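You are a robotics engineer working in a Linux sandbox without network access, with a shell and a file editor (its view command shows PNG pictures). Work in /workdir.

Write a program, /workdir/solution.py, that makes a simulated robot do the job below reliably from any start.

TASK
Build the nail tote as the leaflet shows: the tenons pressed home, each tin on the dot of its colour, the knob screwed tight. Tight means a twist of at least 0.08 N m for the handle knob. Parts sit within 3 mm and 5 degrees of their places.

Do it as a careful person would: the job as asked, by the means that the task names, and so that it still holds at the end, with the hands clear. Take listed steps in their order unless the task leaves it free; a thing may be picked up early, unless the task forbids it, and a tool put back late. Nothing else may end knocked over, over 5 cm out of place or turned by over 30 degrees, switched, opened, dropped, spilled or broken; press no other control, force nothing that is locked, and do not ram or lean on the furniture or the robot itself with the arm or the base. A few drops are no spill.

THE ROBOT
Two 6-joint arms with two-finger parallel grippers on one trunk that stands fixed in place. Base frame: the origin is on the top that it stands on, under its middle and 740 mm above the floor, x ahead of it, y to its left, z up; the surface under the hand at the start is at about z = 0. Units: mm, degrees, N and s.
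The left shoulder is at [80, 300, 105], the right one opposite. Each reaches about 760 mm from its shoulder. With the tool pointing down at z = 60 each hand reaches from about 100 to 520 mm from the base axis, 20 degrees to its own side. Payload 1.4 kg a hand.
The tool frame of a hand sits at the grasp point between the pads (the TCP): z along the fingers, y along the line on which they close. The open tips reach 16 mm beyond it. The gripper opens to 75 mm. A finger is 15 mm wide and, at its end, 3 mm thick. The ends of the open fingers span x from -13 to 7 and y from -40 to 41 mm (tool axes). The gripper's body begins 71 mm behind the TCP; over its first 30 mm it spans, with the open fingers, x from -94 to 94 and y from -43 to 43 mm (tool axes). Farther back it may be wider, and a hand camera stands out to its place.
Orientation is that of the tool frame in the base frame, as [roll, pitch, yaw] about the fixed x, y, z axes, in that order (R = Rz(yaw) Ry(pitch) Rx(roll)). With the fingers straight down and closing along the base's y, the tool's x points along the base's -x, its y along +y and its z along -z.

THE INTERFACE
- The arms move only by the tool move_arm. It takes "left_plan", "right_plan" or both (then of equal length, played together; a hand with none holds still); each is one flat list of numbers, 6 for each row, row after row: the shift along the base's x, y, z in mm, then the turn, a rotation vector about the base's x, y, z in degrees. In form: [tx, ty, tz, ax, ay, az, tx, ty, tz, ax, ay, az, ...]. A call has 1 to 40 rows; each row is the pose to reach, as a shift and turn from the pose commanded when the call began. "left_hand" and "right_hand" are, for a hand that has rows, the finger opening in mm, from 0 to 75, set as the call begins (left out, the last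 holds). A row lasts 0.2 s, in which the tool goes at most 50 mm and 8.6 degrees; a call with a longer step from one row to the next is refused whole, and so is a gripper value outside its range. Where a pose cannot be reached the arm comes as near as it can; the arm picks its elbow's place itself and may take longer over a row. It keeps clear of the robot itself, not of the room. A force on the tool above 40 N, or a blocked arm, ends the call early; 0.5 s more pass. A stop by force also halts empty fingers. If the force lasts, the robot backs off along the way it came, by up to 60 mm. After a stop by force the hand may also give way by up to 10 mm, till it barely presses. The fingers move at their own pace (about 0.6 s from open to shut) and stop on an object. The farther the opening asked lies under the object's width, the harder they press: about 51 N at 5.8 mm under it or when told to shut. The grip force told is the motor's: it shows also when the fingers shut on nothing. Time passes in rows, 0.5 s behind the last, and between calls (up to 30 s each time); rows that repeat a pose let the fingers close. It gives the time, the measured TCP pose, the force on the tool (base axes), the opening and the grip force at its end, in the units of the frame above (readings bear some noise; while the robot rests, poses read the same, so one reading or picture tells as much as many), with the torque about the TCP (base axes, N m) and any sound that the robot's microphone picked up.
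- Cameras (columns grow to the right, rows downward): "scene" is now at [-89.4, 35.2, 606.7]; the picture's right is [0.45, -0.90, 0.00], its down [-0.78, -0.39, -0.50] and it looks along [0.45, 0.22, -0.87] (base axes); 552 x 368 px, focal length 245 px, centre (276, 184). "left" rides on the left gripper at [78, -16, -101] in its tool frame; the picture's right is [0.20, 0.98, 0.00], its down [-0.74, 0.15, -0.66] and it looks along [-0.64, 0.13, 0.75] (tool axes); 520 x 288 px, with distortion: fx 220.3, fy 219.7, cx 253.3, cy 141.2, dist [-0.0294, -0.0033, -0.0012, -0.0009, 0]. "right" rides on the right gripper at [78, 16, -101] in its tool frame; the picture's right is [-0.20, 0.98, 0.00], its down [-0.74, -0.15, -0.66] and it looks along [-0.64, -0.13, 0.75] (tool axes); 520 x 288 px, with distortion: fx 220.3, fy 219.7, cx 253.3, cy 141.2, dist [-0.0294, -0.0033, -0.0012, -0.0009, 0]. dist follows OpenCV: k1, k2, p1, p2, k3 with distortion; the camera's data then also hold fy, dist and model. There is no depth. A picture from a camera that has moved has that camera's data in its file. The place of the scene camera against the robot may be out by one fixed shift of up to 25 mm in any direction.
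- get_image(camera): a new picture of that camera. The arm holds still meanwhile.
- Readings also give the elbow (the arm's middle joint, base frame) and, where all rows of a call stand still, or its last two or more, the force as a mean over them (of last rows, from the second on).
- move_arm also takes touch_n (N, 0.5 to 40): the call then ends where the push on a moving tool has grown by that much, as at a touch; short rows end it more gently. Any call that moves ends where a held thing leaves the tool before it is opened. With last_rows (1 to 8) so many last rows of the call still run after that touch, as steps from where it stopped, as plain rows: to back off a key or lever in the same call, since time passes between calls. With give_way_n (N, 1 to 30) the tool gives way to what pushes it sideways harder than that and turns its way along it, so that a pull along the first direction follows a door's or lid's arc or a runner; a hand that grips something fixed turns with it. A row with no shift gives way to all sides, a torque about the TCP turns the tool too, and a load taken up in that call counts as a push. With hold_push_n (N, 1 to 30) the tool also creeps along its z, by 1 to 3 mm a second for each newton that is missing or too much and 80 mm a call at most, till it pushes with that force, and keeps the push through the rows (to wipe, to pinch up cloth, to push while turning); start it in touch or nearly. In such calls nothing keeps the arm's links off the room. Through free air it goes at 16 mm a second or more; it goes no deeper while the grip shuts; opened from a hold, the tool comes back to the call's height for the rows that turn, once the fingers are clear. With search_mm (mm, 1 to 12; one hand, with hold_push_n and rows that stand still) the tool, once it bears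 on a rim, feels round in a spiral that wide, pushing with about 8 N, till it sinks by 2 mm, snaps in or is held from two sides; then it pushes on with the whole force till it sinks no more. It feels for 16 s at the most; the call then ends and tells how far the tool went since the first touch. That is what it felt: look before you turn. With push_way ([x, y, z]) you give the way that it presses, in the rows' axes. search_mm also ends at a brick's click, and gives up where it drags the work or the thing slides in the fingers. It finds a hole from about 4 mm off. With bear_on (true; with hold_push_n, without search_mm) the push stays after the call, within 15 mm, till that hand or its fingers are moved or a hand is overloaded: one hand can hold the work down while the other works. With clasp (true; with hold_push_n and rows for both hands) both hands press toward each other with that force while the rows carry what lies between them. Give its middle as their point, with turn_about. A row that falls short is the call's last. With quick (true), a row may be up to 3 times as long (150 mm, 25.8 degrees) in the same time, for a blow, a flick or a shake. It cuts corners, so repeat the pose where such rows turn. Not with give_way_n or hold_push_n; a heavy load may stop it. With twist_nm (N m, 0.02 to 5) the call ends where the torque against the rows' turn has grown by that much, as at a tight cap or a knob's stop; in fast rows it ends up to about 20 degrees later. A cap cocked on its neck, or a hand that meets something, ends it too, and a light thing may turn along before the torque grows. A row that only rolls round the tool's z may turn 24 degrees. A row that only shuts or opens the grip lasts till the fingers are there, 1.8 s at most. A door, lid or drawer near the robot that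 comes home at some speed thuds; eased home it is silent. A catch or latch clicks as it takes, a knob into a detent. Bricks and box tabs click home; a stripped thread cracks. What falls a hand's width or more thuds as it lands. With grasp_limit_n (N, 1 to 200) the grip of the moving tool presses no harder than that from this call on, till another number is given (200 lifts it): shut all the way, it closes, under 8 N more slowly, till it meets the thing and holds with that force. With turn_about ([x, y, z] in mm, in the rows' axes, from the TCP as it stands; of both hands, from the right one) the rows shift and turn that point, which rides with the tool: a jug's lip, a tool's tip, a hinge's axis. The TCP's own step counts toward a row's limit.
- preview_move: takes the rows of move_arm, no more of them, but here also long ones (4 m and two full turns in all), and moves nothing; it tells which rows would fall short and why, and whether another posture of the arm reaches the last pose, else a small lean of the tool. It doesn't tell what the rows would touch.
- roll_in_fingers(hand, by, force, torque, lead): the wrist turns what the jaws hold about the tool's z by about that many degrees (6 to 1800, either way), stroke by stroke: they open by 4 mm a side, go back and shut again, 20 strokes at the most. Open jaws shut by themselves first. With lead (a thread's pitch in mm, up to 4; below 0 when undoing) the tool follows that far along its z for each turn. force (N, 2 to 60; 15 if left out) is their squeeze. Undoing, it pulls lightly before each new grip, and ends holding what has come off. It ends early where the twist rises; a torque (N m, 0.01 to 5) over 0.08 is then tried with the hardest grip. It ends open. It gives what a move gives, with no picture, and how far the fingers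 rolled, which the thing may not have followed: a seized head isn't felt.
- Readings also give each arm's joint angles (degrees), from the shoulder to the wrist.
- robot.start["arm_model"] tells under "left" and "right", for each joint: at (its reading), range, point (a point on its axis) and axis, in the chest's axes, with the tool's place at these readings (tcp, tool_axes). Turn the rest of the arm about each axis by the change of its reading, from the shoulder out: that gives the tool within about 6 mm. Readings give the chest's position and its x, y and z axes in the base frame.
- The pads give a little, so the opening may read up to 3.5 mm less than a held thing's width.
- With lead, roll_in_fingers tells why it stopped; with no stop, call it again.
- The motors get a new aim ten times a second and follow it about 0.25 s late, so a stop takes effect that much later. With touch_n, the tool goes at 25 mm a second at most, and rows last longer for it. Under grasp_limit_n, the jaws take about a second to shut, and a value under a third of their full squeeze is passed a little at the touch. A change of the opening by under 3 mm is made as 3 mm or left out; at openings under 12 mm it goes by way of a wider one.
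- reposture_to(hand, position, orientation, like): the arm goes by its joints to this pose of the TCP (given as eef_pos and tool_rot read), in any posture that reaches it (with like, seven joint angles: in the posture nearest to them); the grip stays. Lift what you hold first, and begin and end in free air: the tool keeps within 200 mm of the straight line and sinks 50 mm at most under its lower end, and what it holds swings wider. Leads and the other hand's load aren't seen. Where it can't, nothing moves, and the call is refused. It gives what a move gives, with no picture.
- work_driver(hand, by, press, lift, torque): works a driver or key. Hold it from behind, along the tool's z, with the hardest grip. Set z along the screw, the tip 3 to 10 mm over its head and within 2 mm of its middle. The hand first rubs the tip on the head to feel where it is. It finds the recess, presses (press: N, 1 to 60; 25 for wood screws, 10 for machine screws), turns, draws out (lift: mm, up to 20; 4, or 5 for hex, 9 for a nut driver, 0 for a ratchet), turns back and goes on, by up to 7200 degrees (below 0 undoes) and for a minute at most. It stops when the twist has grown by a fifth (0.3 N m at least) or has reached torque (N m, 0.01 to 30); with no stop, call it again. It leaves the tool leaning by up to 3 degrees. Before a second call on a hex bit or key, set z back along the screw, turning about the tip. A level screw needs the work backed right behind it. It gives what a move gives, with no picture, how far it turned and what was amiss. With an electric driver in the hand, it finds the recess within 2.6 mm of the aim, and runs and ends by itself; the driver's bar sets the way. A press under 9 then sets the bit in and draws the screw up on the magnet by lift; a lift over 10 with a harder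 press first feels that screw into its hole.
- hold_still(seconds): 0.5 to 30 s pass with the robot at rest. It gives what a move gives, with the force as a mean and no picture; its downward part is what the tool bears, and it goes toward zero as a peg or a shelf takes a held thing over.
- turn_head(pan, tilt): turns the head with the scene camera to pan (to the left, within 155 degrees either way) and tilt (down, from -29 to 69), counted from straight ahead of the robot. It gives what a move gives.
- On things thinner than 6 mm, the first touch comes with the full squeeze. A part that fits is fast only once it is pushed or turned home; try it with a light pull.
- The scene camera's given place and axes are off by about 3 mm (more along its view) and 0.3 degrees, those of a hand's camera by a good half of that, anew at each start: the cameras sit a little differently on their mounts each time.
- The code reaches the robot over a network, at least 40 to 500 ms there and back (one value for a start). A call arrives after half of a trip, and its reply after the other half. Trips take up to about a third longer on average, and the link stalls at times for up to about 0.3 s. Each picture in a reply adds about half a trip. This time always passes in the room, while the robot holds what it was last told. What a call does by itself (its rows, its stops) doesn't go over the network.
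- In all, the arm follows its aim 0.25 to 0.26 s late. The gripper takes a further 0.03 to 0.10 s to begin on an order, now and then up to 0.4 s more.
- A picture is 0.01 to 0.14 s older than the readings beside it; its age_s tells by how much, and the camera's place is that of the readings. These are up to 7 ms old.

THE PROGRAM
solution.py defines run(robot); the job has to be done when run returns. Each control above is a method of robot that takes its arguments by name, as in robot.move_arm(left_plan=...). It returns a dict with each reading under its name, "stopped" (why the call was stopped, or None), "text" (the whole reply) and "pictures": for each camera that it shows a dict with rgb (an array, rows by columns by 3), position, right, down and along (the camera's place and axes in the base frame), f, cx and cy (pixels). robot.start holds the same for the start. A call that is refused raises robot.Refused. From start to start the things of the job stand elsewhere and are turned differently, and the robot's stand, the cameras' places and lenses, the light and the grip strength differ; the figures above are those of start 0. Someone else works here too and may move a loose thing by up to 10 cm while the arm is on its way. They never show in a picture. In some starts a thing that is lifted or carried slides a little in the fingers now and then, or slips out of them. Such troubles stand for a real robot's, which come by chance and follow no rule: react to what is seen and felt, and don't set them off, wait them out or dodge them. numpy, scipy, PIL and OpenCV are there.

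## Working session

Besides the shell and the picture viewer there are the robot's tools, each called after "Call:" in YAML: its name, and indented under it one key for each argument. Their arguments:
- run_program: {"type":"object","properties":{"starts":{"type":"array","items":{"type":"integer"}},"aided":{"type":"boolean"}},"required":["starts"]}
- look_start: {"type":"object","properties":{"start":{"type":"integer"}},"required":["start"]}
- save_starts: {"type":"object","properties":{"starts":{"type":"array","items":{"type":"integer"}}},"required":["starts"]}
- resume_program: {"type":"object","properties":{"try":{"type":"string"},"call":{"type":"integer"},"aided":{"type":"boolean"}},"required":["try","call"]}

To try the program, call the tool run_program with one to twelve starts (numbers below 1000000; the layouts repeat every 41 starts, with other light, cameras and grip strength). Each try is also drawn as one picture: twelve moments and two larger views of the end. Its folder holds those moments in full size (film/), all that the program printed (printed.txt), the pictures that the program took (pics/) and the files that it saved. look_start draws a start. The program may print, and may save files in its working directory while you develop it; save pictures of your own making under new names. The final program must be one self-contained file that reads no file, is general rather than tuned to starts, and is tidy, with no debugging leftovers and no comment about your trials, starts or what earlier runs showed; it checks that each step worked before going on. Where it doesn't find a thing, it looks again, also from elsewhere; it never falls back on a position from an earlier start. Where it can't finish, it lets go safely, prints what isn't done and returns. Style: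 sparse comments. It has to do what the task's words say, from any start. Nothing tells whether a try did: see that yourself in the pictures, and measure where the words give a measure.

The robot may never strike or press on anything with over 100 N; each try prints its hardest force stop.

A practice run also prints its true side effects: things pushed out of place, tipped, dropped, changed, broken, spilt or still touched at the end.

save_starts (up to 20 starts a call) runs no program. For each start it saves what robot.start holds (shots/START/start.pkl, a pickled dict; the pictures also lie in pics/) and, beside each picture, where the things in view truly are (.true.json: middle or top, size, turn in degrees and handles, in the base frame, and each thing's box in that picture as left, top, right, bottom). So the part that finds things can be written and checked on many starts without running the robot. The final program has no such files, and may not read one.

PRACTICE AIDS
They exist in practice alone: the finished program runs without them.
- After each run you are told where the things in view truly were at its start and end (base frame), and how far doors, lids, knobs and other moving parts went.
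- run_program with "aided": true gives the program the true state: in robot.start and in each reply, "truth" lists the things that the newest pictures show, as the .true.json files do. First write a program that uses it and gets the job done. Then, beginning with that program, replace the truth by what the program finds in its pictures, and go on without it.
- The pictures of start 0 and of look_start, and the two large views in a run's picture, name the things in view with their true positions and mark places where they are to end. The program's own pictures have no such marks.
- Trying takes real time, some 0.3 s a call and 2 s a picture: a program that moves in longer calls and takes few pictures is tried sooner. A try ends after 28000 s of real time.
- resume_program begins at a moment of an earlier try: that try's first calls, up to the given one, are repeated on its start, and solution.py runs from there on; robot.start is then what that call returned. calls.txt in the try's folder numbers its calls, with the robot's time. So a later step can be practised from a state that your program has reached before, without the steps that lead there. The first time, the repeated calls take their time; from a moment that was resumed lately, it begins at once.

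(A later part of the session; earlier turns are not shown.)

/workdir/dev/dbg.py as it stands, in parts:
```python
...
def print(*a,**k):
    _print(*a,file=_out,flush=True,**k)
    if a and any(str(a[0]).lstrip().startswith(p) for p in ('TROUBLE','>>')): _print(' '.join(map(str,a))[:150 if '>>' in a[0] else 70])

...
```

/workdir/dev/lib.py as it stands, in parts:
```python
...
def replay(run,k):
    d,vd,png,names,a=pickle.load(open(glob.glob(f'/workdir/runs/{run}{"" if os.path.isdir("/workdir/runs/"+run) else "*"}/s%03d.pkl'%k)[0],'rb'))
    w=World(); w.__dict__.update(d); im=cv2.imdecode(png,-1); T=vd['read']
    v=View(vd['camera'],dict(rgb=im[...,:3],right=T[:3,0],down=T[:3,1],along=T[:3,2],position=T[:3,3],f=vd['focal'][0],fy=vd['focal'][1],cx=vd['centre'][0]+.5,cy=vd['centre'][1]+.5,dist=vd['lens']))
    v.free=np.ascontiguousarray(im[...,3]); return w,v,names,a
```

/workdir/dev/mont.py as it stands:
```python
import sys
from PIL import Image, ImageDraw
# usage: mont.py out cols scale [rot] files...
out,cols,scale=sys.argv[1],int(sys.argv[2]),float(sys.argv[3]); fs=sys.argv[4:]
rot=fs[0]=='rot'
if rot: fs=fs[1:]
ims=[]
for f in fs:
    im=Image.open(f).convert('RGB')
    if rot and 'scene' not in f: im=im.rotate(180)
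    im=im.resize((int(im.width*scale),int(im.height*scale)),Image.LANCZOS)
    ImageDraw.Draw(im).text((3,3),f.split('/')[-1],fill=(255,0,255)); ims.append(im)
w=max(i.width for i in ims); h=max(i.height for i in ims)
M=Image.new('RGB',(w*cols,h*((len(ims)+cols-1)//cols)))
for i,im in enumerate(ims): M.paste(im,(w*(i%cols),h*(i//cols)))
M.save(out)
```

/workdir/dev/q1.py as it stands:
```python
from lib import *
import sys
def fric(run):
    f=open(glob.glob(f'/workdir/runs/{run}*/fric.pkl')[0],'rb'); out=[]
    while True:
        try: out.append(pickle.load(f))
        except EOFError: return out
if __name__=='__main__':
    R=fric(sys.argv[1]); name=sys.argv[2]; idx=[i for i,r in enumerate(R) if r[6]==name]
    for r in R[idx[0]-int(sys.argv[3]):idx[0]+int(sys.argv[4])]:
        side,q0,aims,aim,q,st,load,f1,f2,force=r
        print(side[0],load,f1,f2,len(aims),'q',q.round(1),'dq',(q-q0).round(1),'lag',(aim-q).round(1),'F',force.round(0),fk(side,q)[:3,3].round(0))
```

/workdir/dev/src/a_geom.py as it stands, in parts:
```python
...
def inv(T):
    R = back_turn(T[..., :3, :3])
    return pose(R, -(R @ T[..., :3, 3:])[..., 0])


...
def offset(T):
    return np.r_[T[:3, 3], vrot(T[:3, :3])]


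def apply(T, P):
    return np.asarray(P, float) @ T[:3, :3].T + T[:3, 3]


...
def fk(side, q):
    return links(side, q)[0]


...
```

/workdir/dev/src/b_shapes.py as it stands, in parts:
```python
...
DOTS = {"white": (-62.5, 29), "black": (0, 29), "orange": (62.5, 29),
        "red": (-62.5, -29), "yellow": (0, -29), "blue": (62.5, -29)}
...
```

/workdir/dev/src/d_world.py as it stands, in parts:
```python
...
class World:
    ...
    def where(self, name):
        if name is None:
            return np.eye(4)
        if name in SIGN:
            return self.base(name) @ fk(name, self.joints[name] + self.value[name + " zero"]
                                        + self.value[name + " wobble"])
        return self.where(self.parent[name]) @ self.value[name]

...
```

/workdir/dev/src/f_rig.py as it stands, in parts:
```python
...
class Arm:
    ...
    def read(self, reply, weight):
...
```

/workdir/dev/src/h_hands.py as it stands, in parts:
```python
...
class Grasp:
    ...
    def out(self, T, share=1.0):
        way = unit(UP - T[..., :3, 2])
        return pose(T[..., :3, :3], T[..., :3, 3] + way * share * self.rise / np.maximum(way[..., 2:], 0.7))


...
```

View /tmp/a.png

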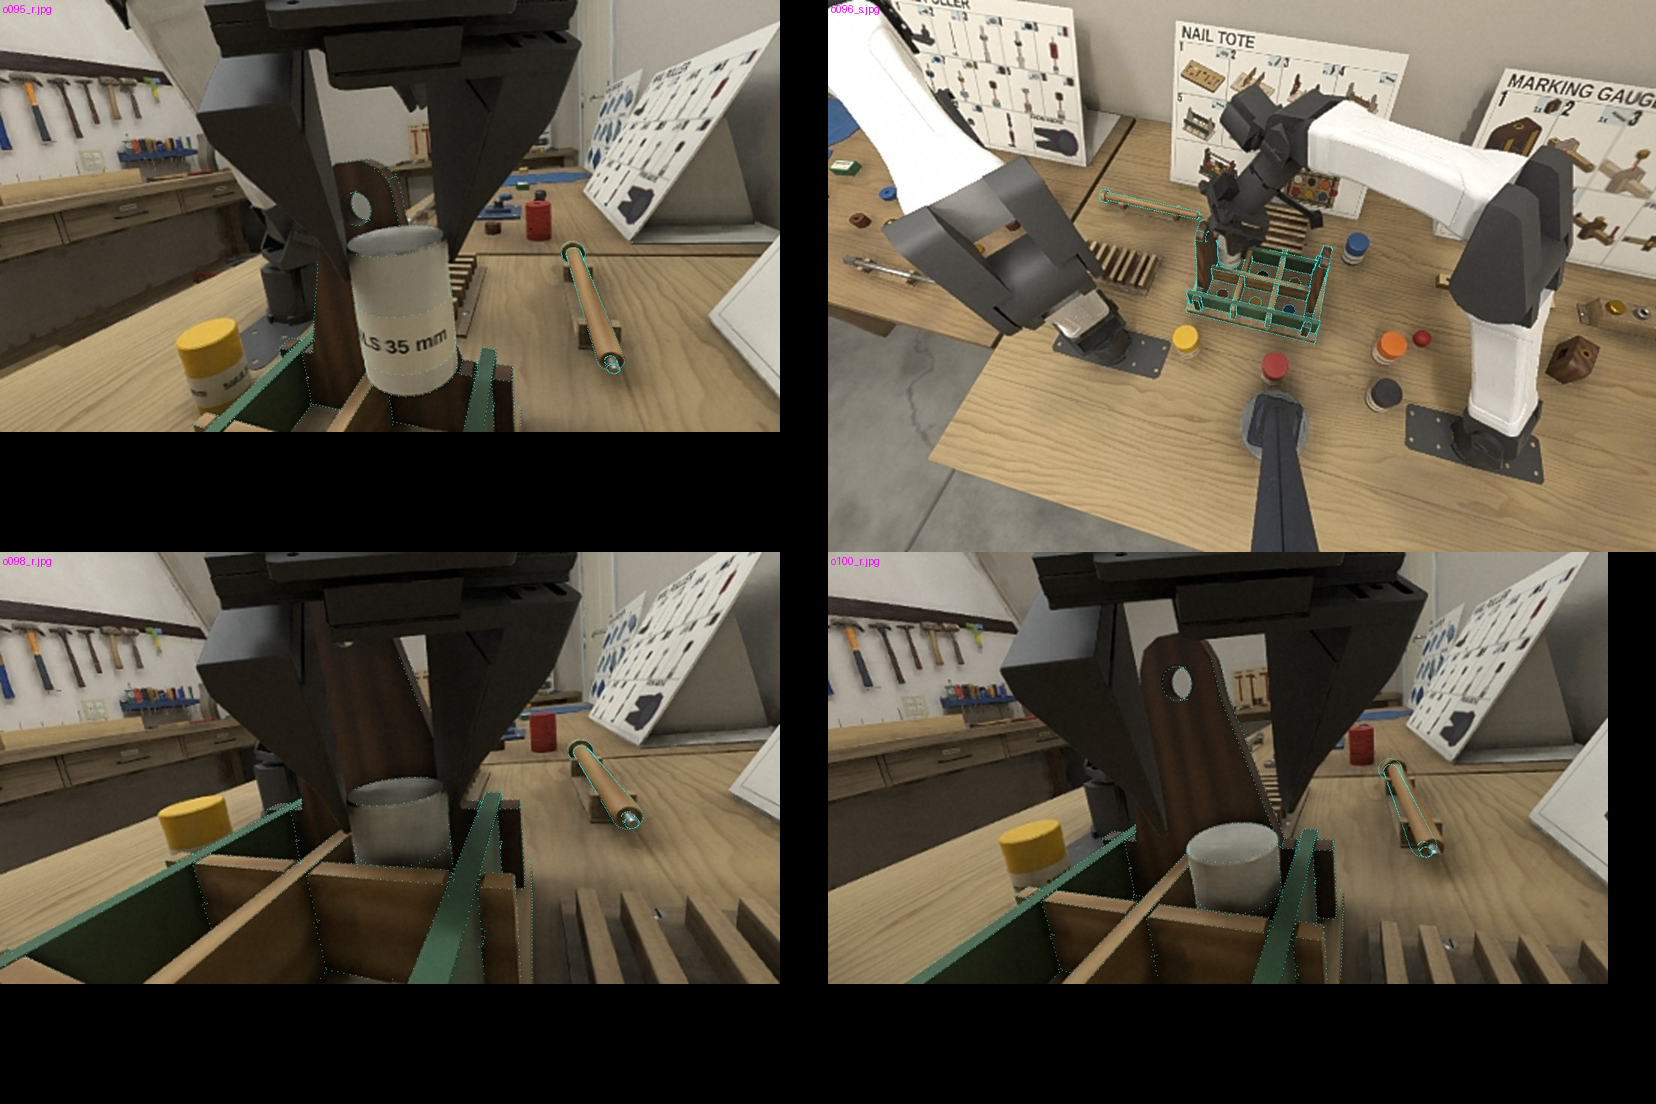

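```bash
cd /workdir/dev; cat > q12.py <<'E'
# dump the sends of a run: python3 q12.py run load nth-carry before n
from q1 import *
L=fric(sys.argv[1]); np.set_printoptions(precision=1)
sel=[k for k,l in enumerate(L) if l[6]==sys.argv[2] and not any(m[6]==sys.argv[2] for m in L[k-4:k])]
a=sel[int(sys.argv[3])]+int(sys.argv[4])
for k in range(a,a+int(sys.argv[5])):
    side,q0,aims,aim,q,st,load,f1,f2,force=L[k]
    print(k,side[0],load,f1,f2,len(aims),'tcp',fk(side,q)[:3,3],'cmd-tcp',fk(side,aim)[:3,3]-fk(side,q)[:3,3],'lag',aim-q,'F',force.round(),'q',q.round())
E
python3 q12.py 046_start0 white 1 0 14; python3 q12.py 046_start1 white 1 0 9
```

```text
227 r white follow line 7 tcp [ 292.  -183.5  112.2] cmd-tcp [ 6.  -0.7 13.7] lag [-0.2 -0.9 -1.8  0.4  0.6 -0.8] F [ 0.  0. -4.] q [ 27. -24. 130.  41.  90.  -1.]
228 l None follow go 25 tcp [175.2 465.  229.3] cmd-tcp [-6.9 -4.4 -1.8] lag [-0.6 -0.4  0.4  1.4  0.5  0.5] F [1. 1. 2.] q [-54. -21.  97.  81.  92.   1.]
229 r white follow go 17 tcp [268.7 126.7 138.9] cmd-tcp [-4.2  6.8  1.7] lag [ 0.4  0.9 -1.5  0.3 -1.4 -0.6] F [-4. -6. -4.] q [ 57.  38.  52.  73.  58. -57.]
230 r white settle place_tin 2 tcp [267.2 127.1 137.7] cmd-tcp [-5.3  5.8  1.1] lag [ 0.4  0.5 -0.6 -0.4 -1.5  1.1] F [-5. -7. -5.] q [ 57.  39.  52.  74.  58. -56.]
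231 r white settle place_tin 2 tcp [265.6 129.1 138.1] cmd-tcp [-7.2  1.6 -8.8] lag [ 0.3  0.5  1.3 -0.4 -1.7 -0.8] F [ 0. -0.  1.] q [ 57.  39.  52.  74.  57. -59.]
232 r white settle place_tin 2 tcp [263.2 126.8 133. ] cmd-tcp [-5.9  2.3 -6.7] lag [ 0.2  0.5  0.9 -0.4 -1.6 -0.6] F [-0. -0.  0.] q [ 57.  39.  53.  74.  57. -59.]
233 r white follow line 8 tcp [259.1 126.  112.3] cmd-tcp [  2.7   5.2 -21.2] lag [ 0.6  1.4  2.2 -3.6  1.6 -0.3] F [ 3.  0. 11.] q [ 58.  33.  67.  61.  57. -56.]
234 r white follow line 1 tcp [259.7 128.  120.3] cmd-tcp [0.8 1.  0.3] lag [ 0.2  0.7 -1.5  1.1  0.7 -0.3] F [-3. -4. -2.] q [ 58.  34.  64.  63.  58. -56.]
235 r white follow go 5 tcp [264.1 133.1 138.5] cmd-tcp [3.7 4.4 2.1] lag [ 0.1  0.2 -0.6 -1.1  0.7  0.9] F [-4. -5. -4.] q [ 58.  39.  51.  73.  58. -57.]
236 r white settle place_tin 2 tcp [266.  128.8 134.4] cmd-tcp [-0.3 -1.  15.4] lag [ 0.1 -2.3  0.6 -0.7  0.4  0.6] F [5. 6. 1.] q [ 58.  39.  52.  73.  59. -57.]
237 r white settle place_tin 2 tcp [265.5 128.5 137. ] cmd-tcp [-0.7 -2.1 14.6] lag [ 0.  -2.4  1.  -0.7  0.4  0.5] F [4. 6. 2.] q [ 58.  38.  52.  73.  59. -57.]
238 r white settle place_tin 2 tcp [268.8 122.9 135.5] cmd-tcp [-0.8  1.4 17.4] lag [-0.4 -2.2  0.5 -0.8 -1.7 -0.9] F [5. 6. 2.] q [ 57.  38.  54.  73.  57. -59.]
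239 r white follow line 8 tcp [262.6 127.   75.8] cmd-tcp [-3.8  5.1 16.9] lag [ 0.2 -2.3  0.7 -1.4 -1.4  0.8] F [ 5.  5. -1.] q [ 57.  36.  70.  57.  57. -57.]
240 r white follow line 4 tcp [265.5 126.5  74.9] cmd-tcp [ 1.8  3.1 14.9] lag [-0.4 -2.1  0.7 -1.4 -1.4 -0.5] F [ 3.  5. -0.] q [ 57.  36.  71.  56.  57. -57.]
278 r white follow line 7 tcp [ 245.9 -213.1  118.8] cmd-tcp [4.3 2.6 7.8] lag [-0.4  0.6 -1.8  0.2 -0.5 -0.5] F [-2. -1. -4.] q [ 35. -36. 134.  52. 110.  28.]
279 l None follow go 28 tcp [196.2 451.6 228.8] cmd-tcp [-1.5  0.1  3.3] lag [-0.6  0.5 -1.3  1.1 -0.6 -1.4] F [ 0. -2. -3.] q [-47. -19.  96.  82.  93.   6.]
280 r white follow go 21 tcp [305.7 138.2 139.1] cmd-tcp [-3.8  5.8 -0.8] lag [ 0.2  0.9 -1.   0.1 -1.7 -1.2] F [-5. -7. -4.] q [ 54.  47.  37.  79.  58. -59.]
281 r white settle place_tin 2 tcp [303.5 139.5 138.4] cmd-tcp [-3.2  5.5 -1.7] lag [ 0.2  1.1 -1.1  0.2 -1.6 -0.9] F [-5. -6. -4.] q [ 54.  47.  37.  79.  57. -59.]
282 r white settle place_tin 2 tcp [301.7 140.  135.6] cmd-tcp [ -6.5   1.4 -11.2] lag [ 0.2  0.7  1.4 -0.2 -1.7 -0.9] F [-0.  1.  1.] q [ 54.  48.  37.  79.  56. -61.]
283 r white follow line 8 tcp [296.9 142.1 113.6] cmd-tcp [  2.6   1.6 -20.7] lag [ 0.5  1.2  2.2 -2.7  2.  -0.1] F [ 4.  1. 10.] q [ 54.  39.  59.  61.  55. -58.]
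284 r white follow line 1 tcp [297.2 142.9 113.7] cmd-tcp [  2.3   0.8 -20.8] lag [ 0.5  1.3  1.9 -2.2  2.1 -0.1] F [4. 2. 8.] q [ 54.  39.  59.  61.  55. -58.]
285 r white follow go 1 tcp [303.9 136.7 140.6] cmd-tcp [ 6.2  0.5 -0.5] lag [-0.6  0.9 -1.3  0.2 -0.1 -0.6] F [-4. -4. -3.] q [ 54.  44.  42.  75.  56. -60.]
286 r white settle place_tin 2 tcp [304.6 136.6 140.5] cmd-tcp [ 7.4  0.4 -3.3] lag [-0.5  1.2 -1.5  0.3  0.4 -0.7] F [-2. -1. -2.] q [ 54.  44.  42.  75.  56. -60.]
```

```bash
cd /workdir/dev; cat > q13.py <<'E'
from q1 import *
np.set_printoptions(precision=1)
for run in sys.argv[1:]:
    L=fric(run); sets=[l.strip() for l in open(f'/workdir/runs/{run}/log.txt') if l.startswith('  set ')]; n=0
    for k,l in enumerate(L):
        if l[7]=='relax' and l[8]=='release' and L[k-1][6] in DOTS and L[k-1][8]!='put_down':
            s=l[0]; T0=fk(s,L[k-1][4]); out=[]
            for m in (0,1,2): out.append(apply(inv(T0)@fk(s,L[k+m][4]),[0,0,9])-[0,0,9])
            print(run[4:],L[k-1][6][:3],s[0],'relax',out[0],'open',out[1],'out',out[2],sets[n][3:]); n+=1
E
python3 q13.py 046_start0 046_start5 046_start2 046_start20 | cut -c1-170
```

```text
start0 whi r relax [-0.3  0.7  0.6] open [-0.5  0.7  0.6] out [ -7.    2.2 -26.7]  [ 0.3  0.4  0.7 -0.2  0.8 -0.6] [1.4 2.1]
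start0 whi r relax [-0.5  0.2 -0.2] open [-0.4  0.  -0.3] out [ -6.8   1.8 -27.4]  [-0.4 -0.5  2.4 -1.  -0.3  4. ] [1.1 2. ]
start0 whi r relax [ 0.2 -0.7 -0.7] open [-0.1 -0.6 -0.6] out [ -8.1   1.4 -28.6]  [-0.6  0.2  1.6 -1.1  0.5  3.4] [0.8 1. ]
start0 bla r relax [-0.8  0.1  0.3] open [-0.7  0.1  0.2] out [  0.9   2.5 -26.6]  [0.6 0.3 0.7 0.5 0.9 0.3] [2.3 1.1]
start0 bla r relax [ 0.5  0.9 -0.1] open [ 0.3  0.6 -0.1] out [ -1.1  -1.9 -27.9]  [  0.4  -0.7   2.   -0.1  -0.6 -12.1] [0.4 0.6]
start0 ora l relax [ 0.2  0.2 -0.1] open [ 0.1 -0.1 -0.2] out [ -7.9  -1.7 -28.9]  [ 0.   0.3  0.1 -0.3 -0.2  0.2] [0.1 0.6]
start0 red l relax [0.5 0.7 0.3] open [0.6 0.8 0.3] out [  5.9   0.2 -28.5]  [-0.2 -0.2  1.5 -0.2  0.1 -1.8] [ 1.5 -1.6]
start0 red l relax [-0.1 -0.  -0.2] open [-0.1 -0.  -0.2] out [  5.7  -0.8 -28.6]  [-0.3  0.3  0.8 -0.3  0.1  3.8] [0.1 0.4]
start0 yel r relax [-0.   1.3  0.1] open [0.  1.  0.1] out [ -0.2  -0.1 -29.5]  [ 0.6  0.   1.4 -0.4 -0.4  4.6] [0.8 1.7]
start0 blu l relax [-0.1 -0.   0.1] open [-0.2 -0.2 -0. ] out [ -8.3   0.6 -29.5]  [-0.2 -0.4  2.7  0.6 -0.6 -1.5] [-0.5 -0.3]
start5 whi r relax [ 0.6 -0.3  0. ] open [ 0.9 -0.4 -0.1] out [ -7.5   1.  -28.4]  [-0.8  0.3  1.2  0.3 -0.2 -1.2] [2.5 0. ]
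start5 whi r relax [ 0.1 -1.1  0. ] open [ 1.2 -1.1  0.5] out [ -9.   -0.5 -28.5]  [ 0.   0.4  1.3 -0.5  0.5 14.9] [2.3 0.9]
start5 whi r relax [ 0.2  0.  -0.6] open [ 0.   0.  -0.5] out [ -8.8   2.4 -28.2]  [ 0.2  0.6  1.8  1.5  1.1 10.6] [3.2 1.7]
start5 whi r relax [ 0.2 -0.1 -0.5] open [ 0.2 -0.1 -0.6] out [ -7.6   1.1 -29.7]  [-0.1  0.   1.1 -0.6 -0.4 17.1] [0.6 0.5]
start5 bla r relax [ 1.1 -0.1 -0.9] open [ 1.2  0.  -0.9] out [  3.8   1.  -29.9]  [-3.2  1.2  2.1  0.5  0.9  0.4] [0.8 4.5]
start5 bla r relax [0.1 0.4 0.4] open [0.1 0.3 0.4] out [ -1.5  -1.  -27.8]  [ 0.3 -0.1  2.9  0.5 -0.1 -5. ] [ 0.2 -0.7]
start5 ora l relax [0.3 0.1 0.4] open [0.2 0.1 0.3] out [ -9.9   1.6 -27.2]  [-0.1 -0.2  1.  -0.2  0.1  0.9] [0.1 1.1]
start5 red r relax [-0.  -0.8 -0.1] open [-0.2 -0.8 -0.2] out [ -8.6  -3.  -28.7]  [ 0.5 -0.   1.2 -0.2 -0.1  0.1] [-0.5  0.3]
start5 yel r relax [-0.3 -0.2 -0.2] open [-0.3 -0.5 -0.3] out [ -0.9  -0.4 -29.3]  [-0.1 -0.1  2.   0.  -0.  -0.1] [ 1.1 -0.4]
start5 blu r relax [ 0.1  0.2 -0. ] open [ 0.2  0.3 -0. ] out [  2.5  -0.6 -29. ]  [-0.4  0.4  0.9 -0.2 -0.2  0. ] [ 0.  -0.6]
start2 whi r relax [-0.2  0.3  0.5] open [-0.4 -0.3  0.5] out [ -7.8  -0.5 -26.6]  [-0.3 -0.5  1.7 -0.1  0.5 -1.2] [1.1 2. ]
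start2 whi r relax [ 0.8 -0.6 -1. ] open [ 0.5 -0.5 -0.9] out [ -7.8  -1.  -29.1]  [-0.8  0.1  2.2 -0.5 -0.1 16.4] [1.3 0.8]
start2 bla r relax [0.2 0.1 0.7] open [-0.  -0.   0.6] out [ -2.8  -0.7 -26.2]  [ 0.3  0.4  0.7 -0.2 -0.2  0.4] [0.3 0.5]
start2 ora l relax [ 0.  -0.4  0.6] open [ 0.2 -0.2  0.4] out [-10.4  -0.6 -29.2]  [ 0.7  0.3  0.3  0.4  0.2 -1.2] [-0.3  0.6]
start2 red r relax [-0.4 -0.2 -0.3] open [-1.7  0.6 -0.4] out [-10.9  -0.7 -28. ]  [ 0.4  0.8  0.6 -0.  -0.3  0.1] [-1.2 -0.5]
start2 yel r relax [0.1 0.1 0.3] open [0.1 0.1 0.3] out [ -3.2  -1.6 -26.8]  [-0.7 -0.4  1.5 -0.5 -0.2  3.9] [1.5 0.5]
start2 blu r relax [0.3 1.3 0.1] open [0.6 0.7 0.2] out [  0.9   0.3 -26.7]  [ 0.7  0.4  2.6 -0.1 -0.4  4.7] [ 0.1 -0.2]
start20 whi r relax [-1.2  0.9  1.2] open [-1.6  1.1  1. ] out [ -8.1  -0.6 -26. ]  [ 0.4 -0.1  0.7  0.4  0.1 -1.3] [1.3 1.6]
start20 whi r relax [ 0.1 -0.1 -1.1] open [ 0.1 -0.7 -1.1] out [ -7.3  -1.8 -31.2]  [ 0.1 -0.5  0.6 -0.5  0.3  0.6] [-0.3 -0.6]
start20 bla l relax [-0.8 -1.5  0.1] open [-0.8 -1.2  0.1] out [  0.8  -1.4 -26.9]  [-0.2  0.1  1.2  0.1 -0.1  0.3] [1.9 0.3]
start20 ora l relax [0.3 0.1 0.1] open [ 0.  -0.   0.4] out [-10.6  -1.4 -25.7]  [ 0.3 -0.3  0.4 -0.1  0.1  1.1] [ 0.2 -0.1]
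start20 red r relax [-0.5  0.1 -0.1] open [-0.8  0.2 -0.1] out [-14.3  -1.  -29.4]  [-0.1 -0.9  0.9 -0.2 -0.1 -1.8] [0.3 2.2]
start20 red r relax [0.4 0.3 0.2] open [-2.8  0.7  0.7] out [-13.3  -1.  -28.3]  [0.5 0.4 1.8 1.  0.  1.7] [-1.6 -1.4]
start20 red l relax [0.1 0.3 0.3] open [1.1 0.1 0.4] out [  3.8  -2.  -29. ]  [ 0.5  0.2  2.4  0.3 -1.  -0.9] [0.7 0.9]
start20 yel r relax [-0.1  1.2  0.4] open [-0.2  1.   0.3] out [ -4.   -0.6 -28.9]  [-0.1 -0.4  1.3 -1.1 -0.  -1.3] [1.4 0.9]
start20 blu l relax [-0.4  1.3 -0.1] open [-0.5  1.1 -0.2] out [ -9.8  -0.5 -28. ]  [ 0.3 -0.6  1.5 -0.  -0.1  0.1] [ 1.2 -1.2]
```

```bash
cd /workdir/dev; cat > q14.py <<'E'
from lib import *
np.set_printoptions(precision=1)
D={0:([(228,76),(228,76),(287,75),(170,76),(229,107),(228,45),(228,-20),(229,172)],dict(red=(201,139),yellow=(201,76),blue=(199,14),white=(258,139),black=(259,76),orange=(257,13))),
1:([(266,83),(267,84),(324,82),(209,85),(267,114),(266,52),(264,-13),(269,179)],dict(red=(241,147),yellow=(237,84),blue=(238,22),white=(297,145),black=(297,83),orange=(295,20))),
2:([(225,61),(225,62),(282,61),(167,62),(225,92),(224,30),(223,-35),(226,157)],dict(red=(197,126),yellow=(197,61),blue=(195,0),white=(255,124),black=(255,61),orange=(253,-2))),
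5:([(255,53),(255,53),(313,53),(197,53),(255,84),(255,22),(254,-43),(255,149)],dict(red=(227,117),yellow=(226,53),blue=(226,-8),white=(284,115),black=(284,53),orange=(285,-10))),
20:([(261,77),(261,77),(319,79),(203,75),(260,108),(262,46),(264,-19),(257,173)],dict(red=(231,138),yellow=(233,75),blue=(234,12),white=(287,140),black=(291,76),orange=(292,15)))}
M=np.array([(0,0),(0,0),(0,58),(0,-58),(-31,0),(31,0),(96,0),(-96,0)])@[1,1j]
for s,(P,T) in D.items():
    P=np.array(P)@[1,1j]; c=P.mean(); r=((P-c)*M.conj()).sum(); r/=abs(r)
    e=[((np.array(T[k])@[1,1j]-c)/r)-np.array(DOTS[k])@[1,1j] for k in DOTS]
    print(s,'true',*[np.array([z.real,z.imag]) for z in e])
    print([l.strip() for l in open(f'/workdir/runs/046_start{s}/log.txt') if l.startswith('  tins')], sum(1 for l in open(f'/workdir/runs/046_start{s}/log.txt').read().split('CK tins on')[1].split('CK rod')[0].split('\n') if l.startswith('  set')))
E
python3 q14.py; awk '/CK tins on/{f=1} /== CK rod/{f=0} f' ../runs/046_start0/log.txt | cut -c1-250
```

```text
0 true [-0.8  0.2] [-0.3  1.6] [0.2 0.1] [-0.4  1.2] [0.1 1.6] [-0.4  0. ]
['tins [-0.9 -0.2] [-0.1  0.7] [ 0.5 -0. ] [-0.2  0.2] [0.3 1.6] [-0.3 -0. ]'] 0
1 true [-0.  -0.1] [-0.5  1.5] [0.  1.1] [-0.6  1.9] [-0.  -0.5] [-0.5  2.1]
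['tins [-0.1 -0.7] [-0.6  0.4] [-0.2  0.5] [-0.1  1.4] [-0.2 -1.5] [-0.5  1.4]'] 0
2 true [-0.7  0.5] [-0.2  1.4] [0.3 0.3] [-1.9  0.5] [0.6 1.4] [-0.8  0.2]
['tins [ 0.1 -0.5] [-0.5  0.4] [0.3 0.1] [-1.5 -0.4] [0.8 0.8] [-1.   0.2]'] 0
5 true [ 0.4 -0.1] [-0.1  0.1] [0.4 1.3] [-1.4  0.9] [0.1 0.1] [-1.4  0.3]
['tins [ 0.6 -0.4] [-0.6 -0.8] [0.5 0.6] [-1.   0.3] [ 0.3 -0.4] [-0.7 -0.2]'] 0
20 true [ 0.5 -0.6] [2.1 1.1] [ 0.6 -0.1] [0.5 1.3] [1.  1.1] [ 1.5 -0.2]
['tins [ 1.  -1.1] [1.8 0.5] [ 0.5 -0.8] [0.2 0.6] [0.4 1.3] [ 1.3 -0.7]'] 0
== CK tins on their dots call 604 pic 161 t 910.1
  see 162 l floor 0.27 long 0.59 side1 0.43 side2 0.83 cross1 0.65 cross2 0.67 end1 0.60 end2 0.61 rod 0.44 white 0.50 black 0.42 orange 0.59 red 0.51 yellow 0.54 blue 0.75
  see 163 l floor 0.46 long 0.78 side1 0.60 side2 0.77 cross1 0.66 cross2 0.65 end1 0.60 end2 0.64 white 0.61 black 0.45 orange 0.58 yellow 0.64 blue 0.54
  see 164 r floor 0.35 long 0.64 side1 0.50 cross1 0.61 cross2 0.73 end1 0.60 end2 0.68 rod 0.47 white 0.57 black 0.57 orange 0.58 red 0.55 yellow 0.63 blue 0.57
  see 165 r floor 0.50 long 0.58 side1 0.67 side2 0.80 cross1 0.74 cross2 0.68 end1 0.62 end2 0.72 rod 0.70 white 0.43 black 0.57 orange 0.54 red 0.69 yellow 0.63 blue 0.47
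  tins [-0.9 -0.2] [-0.1  0.7] [ 0.5 -0. ] [-0.2  0.2] [0.3 1.6] [-0.3 -0. ]
```

```bash
cd /workdir/runs; grep -h -E "preview|TROUBLE" 046_start6/log.txt | cut -c1-260 | head -12;  for s in 0 20; do echo "## $s"; grep -h -E "preview|would meet|not where" 046_start$s/log.txt | cut -c1-260; done; grep -c preview 046_*/log.txt; cd ../dev; python3 - <<'E'
from q1 import *
np.set_printoptions(precision=1)
L=fric('046_start6')
for l in L[-8:]:
    side,q0,aims,aim,q,st,load,f1,f2,force=l
    print(side[0],load,f1,f2,len(aims),'tcp',fk(side,q)[:3,3],'q',q.round(),'aim',aim.round())
E
python3 mont.py /tmp/a.png 2 0.7 ../runs/046_start6/o09[89]_*.jpg ../runs/046_start6/o10[0-2]_*.jpg
```

```text
  TROUBLE the white is not where it was 99 [('set_tin', 1555), ('place_tin', 1570), ('pick', 1444), ('take', 1416)]
  TROUBLE the white is not where it was 102 [('set_tin', 1555), ('place_tin', 1570), ('pick', 1444), ('take', 1416)]
  !! preview left hand would fall short: row 32 (row 32: joint 4 at its end (1 is at the shoulder); short by 21.0 mm and 304.0 degrees; another posture of the arm reaches the last pose)
  TROUBLE the left arm would meet the robot 102 [('recover', 2029), ('park', 1336), ('go', 1071), ('follow', 1036)]
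  !! preview left hand would fall short: row 32 (row 32: joint 6 at its end (1 is at the shoulder); short by 12.0 mm and 278.0 degrees; another posture of the arm reaches the last pose)
  TROUBLE the left arm would meet the robot 102 [('recover', 2029), ('park', 1336), ('go', 1071), ('follow', 1036)]
  !! preview left hand would fall short: row 29 (row 29: joint 6 at its end (1 is at the shoulder); short by 14.0 mm and 236.0 degrees; another posture of the arm reaches the last pose)
  TROUBLE the left arm would meet the robot 102 [('recover', 2029), ('park', 1336), ('go', 1071), ('follow', 1036)]
  !! preview left hand would fall short: row 31 (row 31: joint 6 at its end (1 is at the shoulder); short by 16.0 mm and 263.0 degrees; another posture of the arm reaches the last pose)
  TROUBLE the left arm would meet the robot 102 [('recover', 2029), ('park', 1336), ('go', 1071), ('follow', 1036)]
## 0
  !! preview right hand would fall short: row 3, 4, 5 (row 3: the arm would meet the robot's body; short by 4.0 mm and 0.0 degrees; no clear posture reaches the last pose from here; it does with the tool turned by
  TROUBLE the right arm would meet the robot 110 [('set_tin', 1555), ('place_tin', 1570), ('pick', 1444), ('take', 1421)]
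  TROUBLE the orange is not where it was 123 [('set_tin', 1555), ('place_tin', 1570), ('pick', 1444), ('take', 1416)]
  !! preview left hand would fall short: row 1, 2 (row 1: the arm would meet the robot's body; short by 6.0 mm and 2.0 degrees; no clear posture reaches the last pose from here; it does with the tool turned by [13
  TROUBLE the left arm would meet the robot 143 [('set_tin', 1555), ('place_tin', 1570), ('pick', 1444), ('take', 1423)]
  !! preview left hand would fall short: row 1, 2, 3, 4, 5, 6, 7 (row 1: the arm would meet the robot's body; short by 10.0 mm and 4.0 degrees; another posture of the arm reaches the last pose)
  TROUBLE the left arm would meet the robot 143 [('recover', 2029), ('park', 1336), ('go', 1071), ('follow', 1036)]
  !! preview left hand would fall short: row 10, 11, 12, 13 (row 10: the arm would meet the other arm; short by 3.0 mm and 0.0 degrees; no clear posture reaches the last pose from here; it does with the tool turne
## 20
  !! preview left hand would fall short: row 29 (row 29: joint 6 at its end (1 is at the shoulder); short by 10.0 mm and 213.0 degrees; another posture of the arm reaches the last pose)
  !! preview left hand would fall short: row 29 (row 29: joint 4 at its end (1 is at the shoulder); short by 15.0 mm and 207.0 degrees; another posture of the arm reaches the last pose)
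  TROUBLE the left arm would meet the robot 129 [('set_tin', 1555), ('place_tin', 1570), ('pick', 1444), ('take', 1412)]
  TROUBLE the black is not where it was 131 [('set_tin', 1555), ('place_tin', 1570), ('pick', 1444), ('take', 1416)]
  !! preview right hand would fall short: row 30 (row 30: joint 4 at its end (1 is at the shoulder); short by 17.0 mm and 248.0 degrees; another posture of the arm reaches the last pose)
  TROUBLE the red is not where it was 152 [('set_tin', 1555), ('place_tin', 1571), ('go', 1343), ('go', 1071)]
  !! preview left hand would fall short: row 10, 11, 12, 13 (row 10: the arm would meet the other arm; short by 11.0 mm and 0.0 degrees; no clear posture reaches the last pose from here; it does with the tool turn
046_start0/log.txt:4
046_start1/log.txt:1
046_start10/log.txt:1
046_start2/log.txt:1
046_start20/log.txt:4
046_start22/log.txt:0
046_start4/log.txt:0
046_start5/log.txt:2
046_start6/log.txt:4
046_start7/log.txt:0
l side 2 follow line 5 tcp [184.9  75.2  54.4] q [ 61.  -7. 127.  44.  83. -26.] aim [ 61.  -6. 128.  43.  84. -25.]
l None relax release 2 tcp [185.3  75.   54.7] q [ 61.  -7. 127.  44.  83. -26.] aim [ 61.  -7. 127.  44.  83. -26.]
l None grip grip 4 tcp [185.9  75.1  55. ] q [ 60.  -7. 127.  44.  83. -26.] aim [ 61.  -7. 127.  44.  83. -26.]
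l None follow line 4 tcp [186.   79.6  80.9] q [ 60.  -9. 122.  51.  83. -27.] aim [ 60. -10. 121.  52.  82. -27.]
l None follow go 27 tcp [ 22.9 119.7 100.5] q [124. -19. 128.  71. 100. -69.] aim [124. -18. 129.  71. 101. -70.]
l None follow go 44 tcp [166.9 479.  237.4] q [-58. -22.  97.  79.  91.  -2.] aim [-59. -23.  98.  80.  92.  -2.]
r None follow go 20 tcp [ 176.6 -460.2  237. ] q [-54. -23.  97.  81.  91.   3.] aim [-55. -23.  96.  82.  90.   2.]
l None follow go 42 tcp [ 24.2 122.9 101.4] q [124. -19. 128.  72. 100. -69.] aim [124. -18. 129.  72. 101. -70.]
```

View /tmp/a.png

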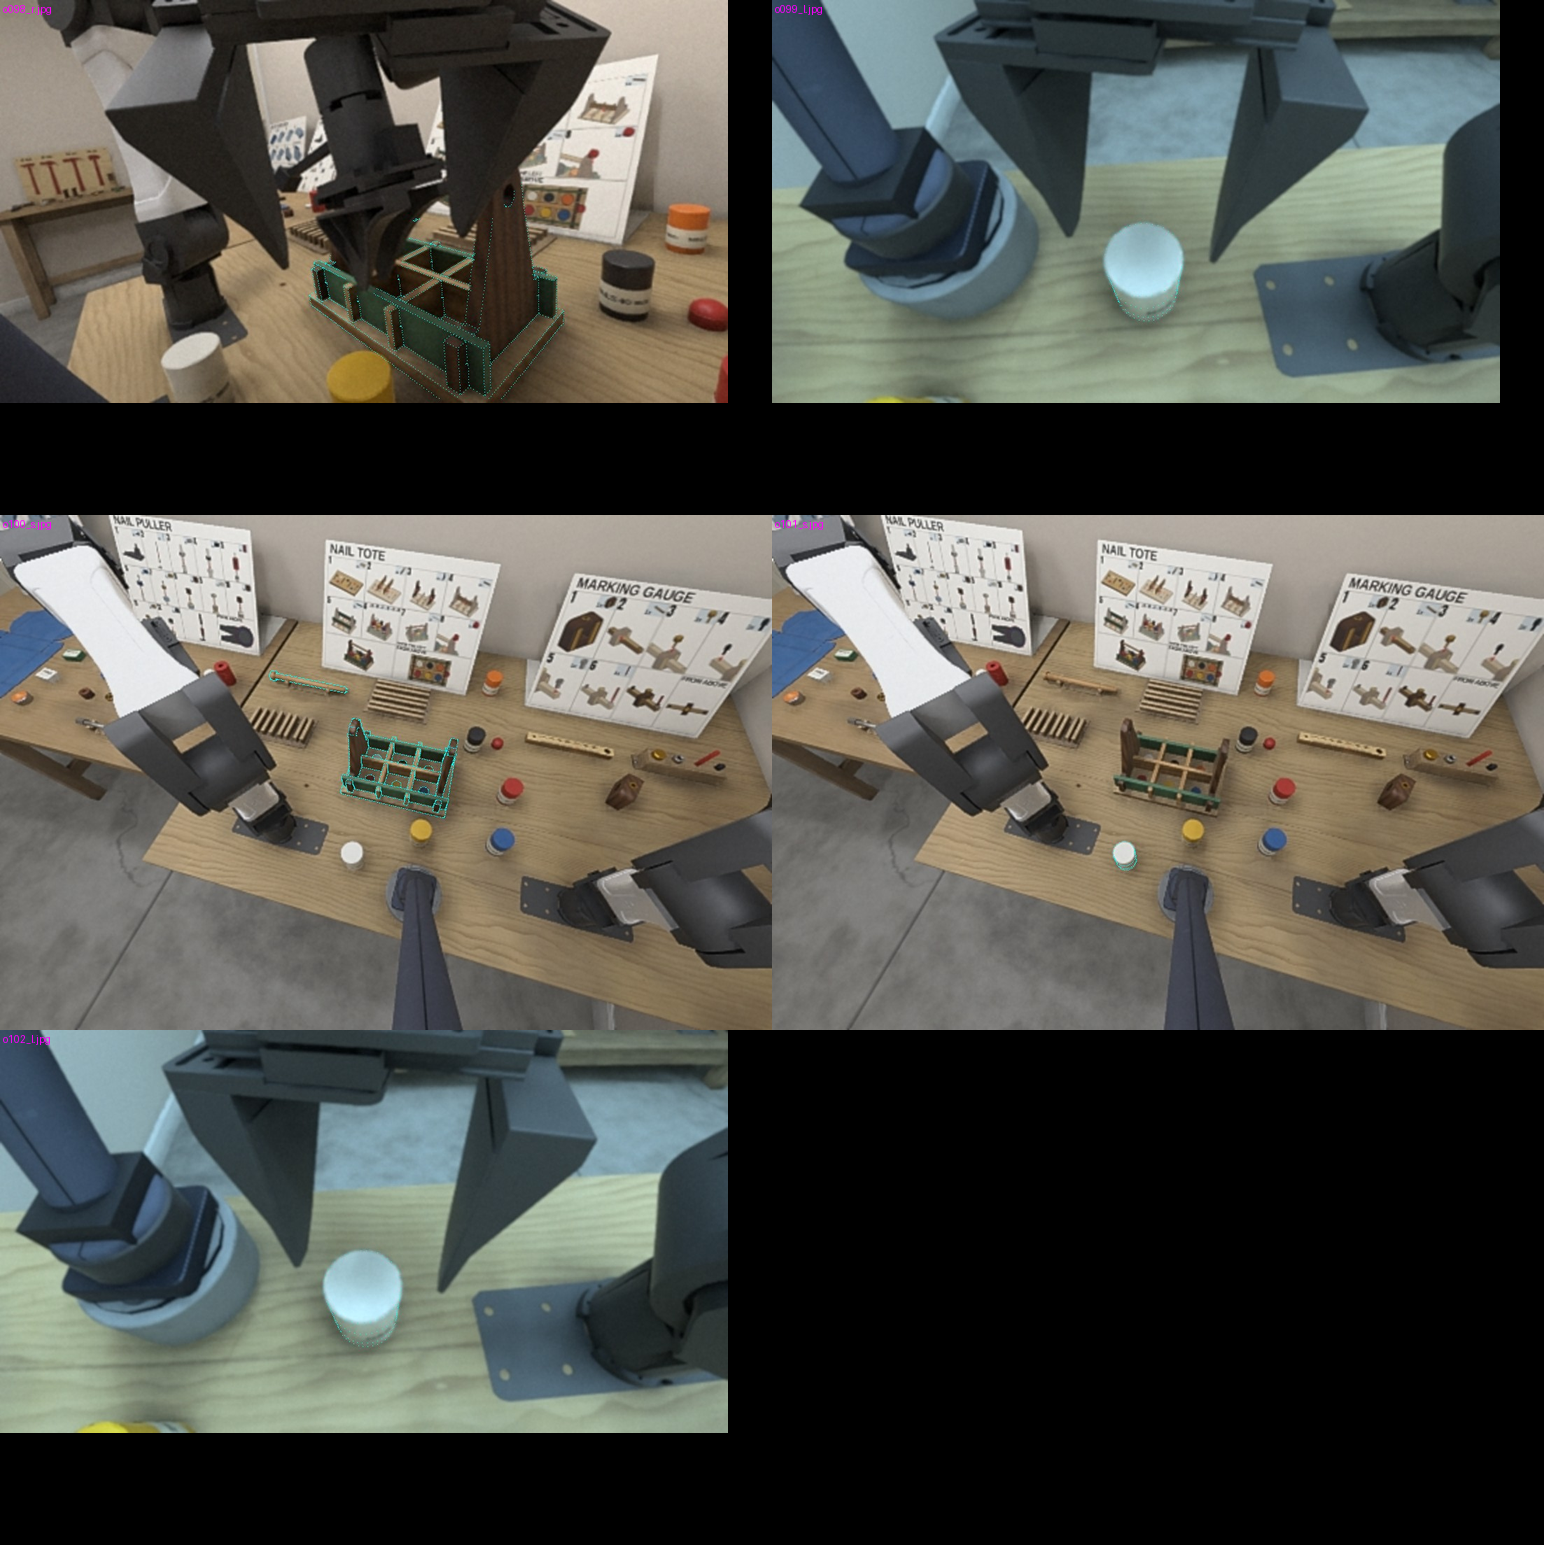

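```bash
cd /workdir/dev; python3 mont.py /tmp/a.png 3 0.5 ../runs/046_start0/o123_*.jpg ../runs/046_start20/o131_*.jpg ../runs/046_start7/o024_*.jpg ../runs/046_start7/o027_*.jpg ../runs/046_start4/o05[45]_*.jpg; grep -E "see (24|27) " ../runs/046_start7/log.txt | grep -o "knob.*"; grep -E "see (99|102) " ../runs/046_start6/log.txt | grep -o "white.*"
```

```text
knob 0.00
knob 0.01
white 0.51
white 0.46
```

View /tmp/a.png

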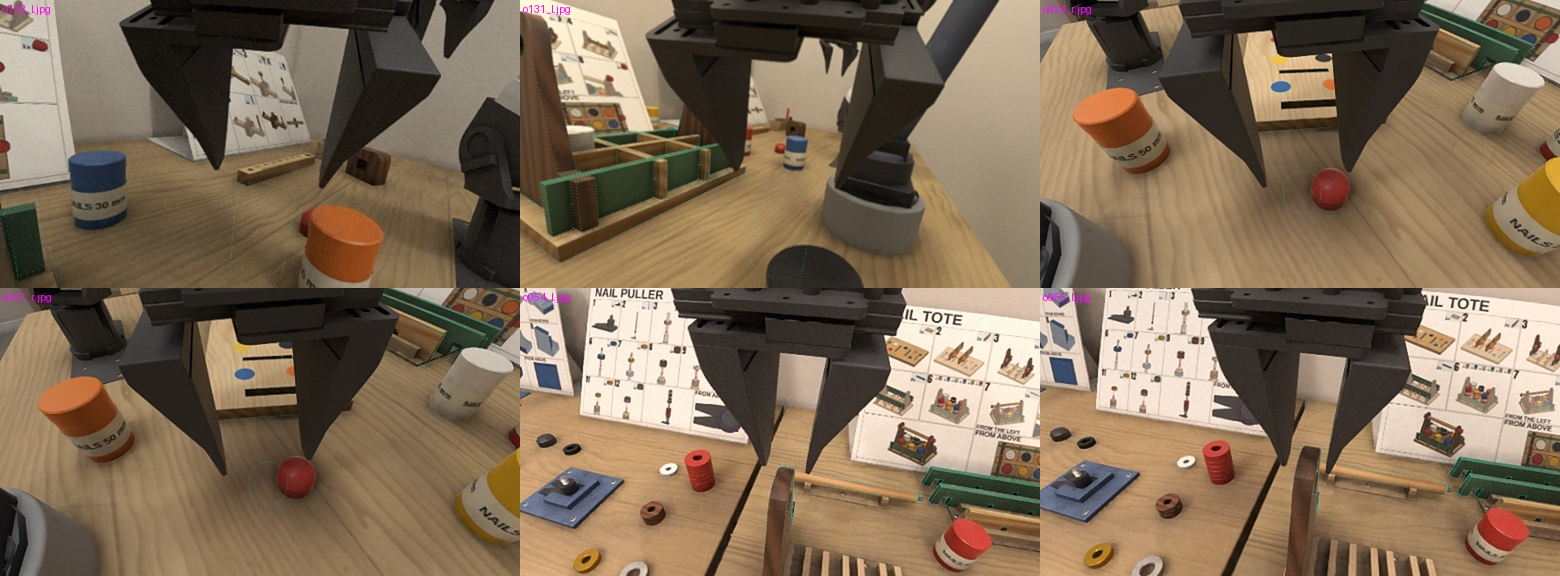

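```bash
cd /workdir/dev; head -32 ../runs/046_start7/log.txt | cut -c1-230 | tail -n +10; cat > q15.py <<'E'
from lib import *
import sys
np.set_printoptions(precision=1)
for k in map(int,sys.argv[2:]):
    w=replay(sys.argv[1],k)[0]
    print(k,'head',offset(w.value['head'])[:3],*[offset(w.value[n]) for n in ('left base','right base')],*[w.value[n] for n in ('left zero','right zero')],'knob',w.where('knob')[:2,3],'floor',w.where('floor')[:2,3])
E
python3 q15.py 046_start7 20 21 22 23 24 25 26 27;  python3 mont.py /tmp/a.png 3 0.5 ../runs/046_start7/o02[0-3]_*.jpg ../runs/046_start7/o02[56]_*.jpg
```

```text
  see 9 s knob 0.83
  see 10 s floor 0.71
  see 11 s long 0.55 side1 0.38 side2 0.49 cross1 0.40 cross2 0.34 end1 0.39 end2 0.24 rod 0.34
  see 12 s white 0.50
  see 13 s black 0.77
  see 14 s orange 0.53
  see 15 s red 0.77
  see 16 s yellow 0.66
  see 17 s blue 0.81
  see 18 s knob 0.87
  see 19 l floor 0.83 long 0.78 side1 0.38 side2 0.47 cross1 0.22 cross2 0.67 rod 0.39 white 0.22 black 0.66 yellow 0.55 blue 0.44 knob 0.79
  see 20 l floor 0.79 long 0.74 side1 0.78 side2 0.30 cross1 0.46 cross2 0.57 end1 0.12 end2 0.51 rod 0.41 white 0.29 red 0.67 blue 0.55
  see 21 r floor 0.37 long 0.21 side1 0.37 side2 0.58 cross1 0.56 cross2 0.50 end1 0.38 end2 0.49 rod 0.22 orange 0.00
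  see 22 r floor 0.76 long 0.13 side1 0.31 side2 0.47 cross1 0.39 cross2 0.42 end1 0.42 end2 0.14 rod 0.27 white 0.08
  see 23 r floor 0.86 long 0.33 side1 0.29 side2 0.59 cross1 0.40 cross2 0.63 end1 0.40 rod 0.30 white 0.12
== CK floor call 18 pic 23 t 54.7
  see 24 r floor 0.75 long 0.40 side1 0.45 side2 0.47 knob 0.00
  TROUBLE the knob is not where it was 24 [('set_floor', 1537), ('move_aside', 1487), ('pick', 1444), ('take', 1416)]
  see 25 s floor 0.69 long 0.60 side1 0.38 side2 0.50 cross1 0.36 cross2 0.35 end1 0.37 end2 0.29 rod 0.34
  see 26 s knob 0.87
  see 27 r floor 0.48 long 0.48 side1 0.46 side2 0.61 knob 0.01
  TROUBLE the knob is not where it was 27 [('set_floor', 1537), ('move_aside', 1487), ('pick', 1444), ('take', 1416)]
  see 28 s floor 0.65 long 0.59 side1 0.38 side2 0.50 cross1 0.36 cross2 0.36 end1 0.37 end2 0.31 rod 0.34
20 head [-8.9  3.6 19.9] [-11.7  14.   -0.7  -0.5  -0.2   0.2] [-0. -0.  0. -0. -0. -0.] [-0.6 -0.4  0.4 -0.5  0.7  0.9] [-0. -0. -0. -0. -0. -0.] knob [173.7   2.7] floor [246.5 182.5]
21 head [-9.7  2.4 19.6] [-10.9  16.1  -1.2  -0.5  -0.7  -0. ] [-0. -0.  0. -0. -0. -0.] [ 0.  -0.1  0.5 -0.5  0.7  1.8] [-0. -0. -0. -0. -0. -0.] knob [172.9   2.9] floor [245.4 182.6]
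22 head [-9.6  2.  19.7] [-11.   15.7  -1.2  -0.4  -0.7   0. ] [-3.5  4.8 -0.6  0.   0.5  0. ] [-0.  -0.1  0.5 -0.5  0.7  1.8] [ 0.1  0.1 -0.2 -3.2 -1.5  1.7] knob [173.    2.5] floor [252.9 180. ]
23 head [-9.7  2.7 19.6] [-10.3  16.2  -1.2  -0.4  -0.7  -0. ] [ 2.2  3.7 -0.3 -0.2 -0.6  0.3] [ 0.1 -0.1  0.5 -0.5  0.7  1.8] [ 0.9  0.2 -0.  -3.3 -1.1  3.7] knob [172.9   2.8] floor [256.  180.5]
24 head [-9.9  2.3 19.4] [-10.6  16.1  -1.2  -0.4  -0.7  -0. ] [ 1.5  6.  -3.2 -0.2 -1.8  0.2] [ 0.1 -0.1  0.5 -0.5  0.7  1.8] [ 0.6 -0.   0.3 -3.1 -2.1  3.8] knob [172.7   2.8] floor [255.4 176.4]
25 head [-9.9  2.8 19.5] [-10.2  16.6  -1.2  -0.4  -0.7  -0. ] [ 6.2  4.9 -0.6 -0.3 -2.4  0.3] [ 0.1 -0.2  0.5 -0.5  0.7  1.7] [ 0.9 -0.1  1.1 -3.7 -2.4  4.6] knob [172.5   3.2] floor [255.6 176.7]
26 head [-9.9  3.5 20.2] [-10.6  16.5  -1.2  -0.4  -0.7  -0. ] [ 6.   4.8 -0.6 -0.3 -2.4  0.4] [ 0.1 -0.2  0.5 -0.5  0.7  1.7] [ 0.9 -0.1  1.1 -3.7 -2.4  4.6] knob [172.5   2.5] floor [245.7 183.2]
27 head [-9.8  3.6 20.2] [-10.5  16.5  -1.2  -0.4  -0.7  -0. ] [ 6.1  4.8 -0.6 -0.3 -2.4  0.4] [ 0.1 -0.2  0.5 -0.5  0.7  1.7] [ 0.9 -0.1  1.1 -3.7 -2.4  4.6] knob [170.8   2.5] floor [245.8 183.2]
```

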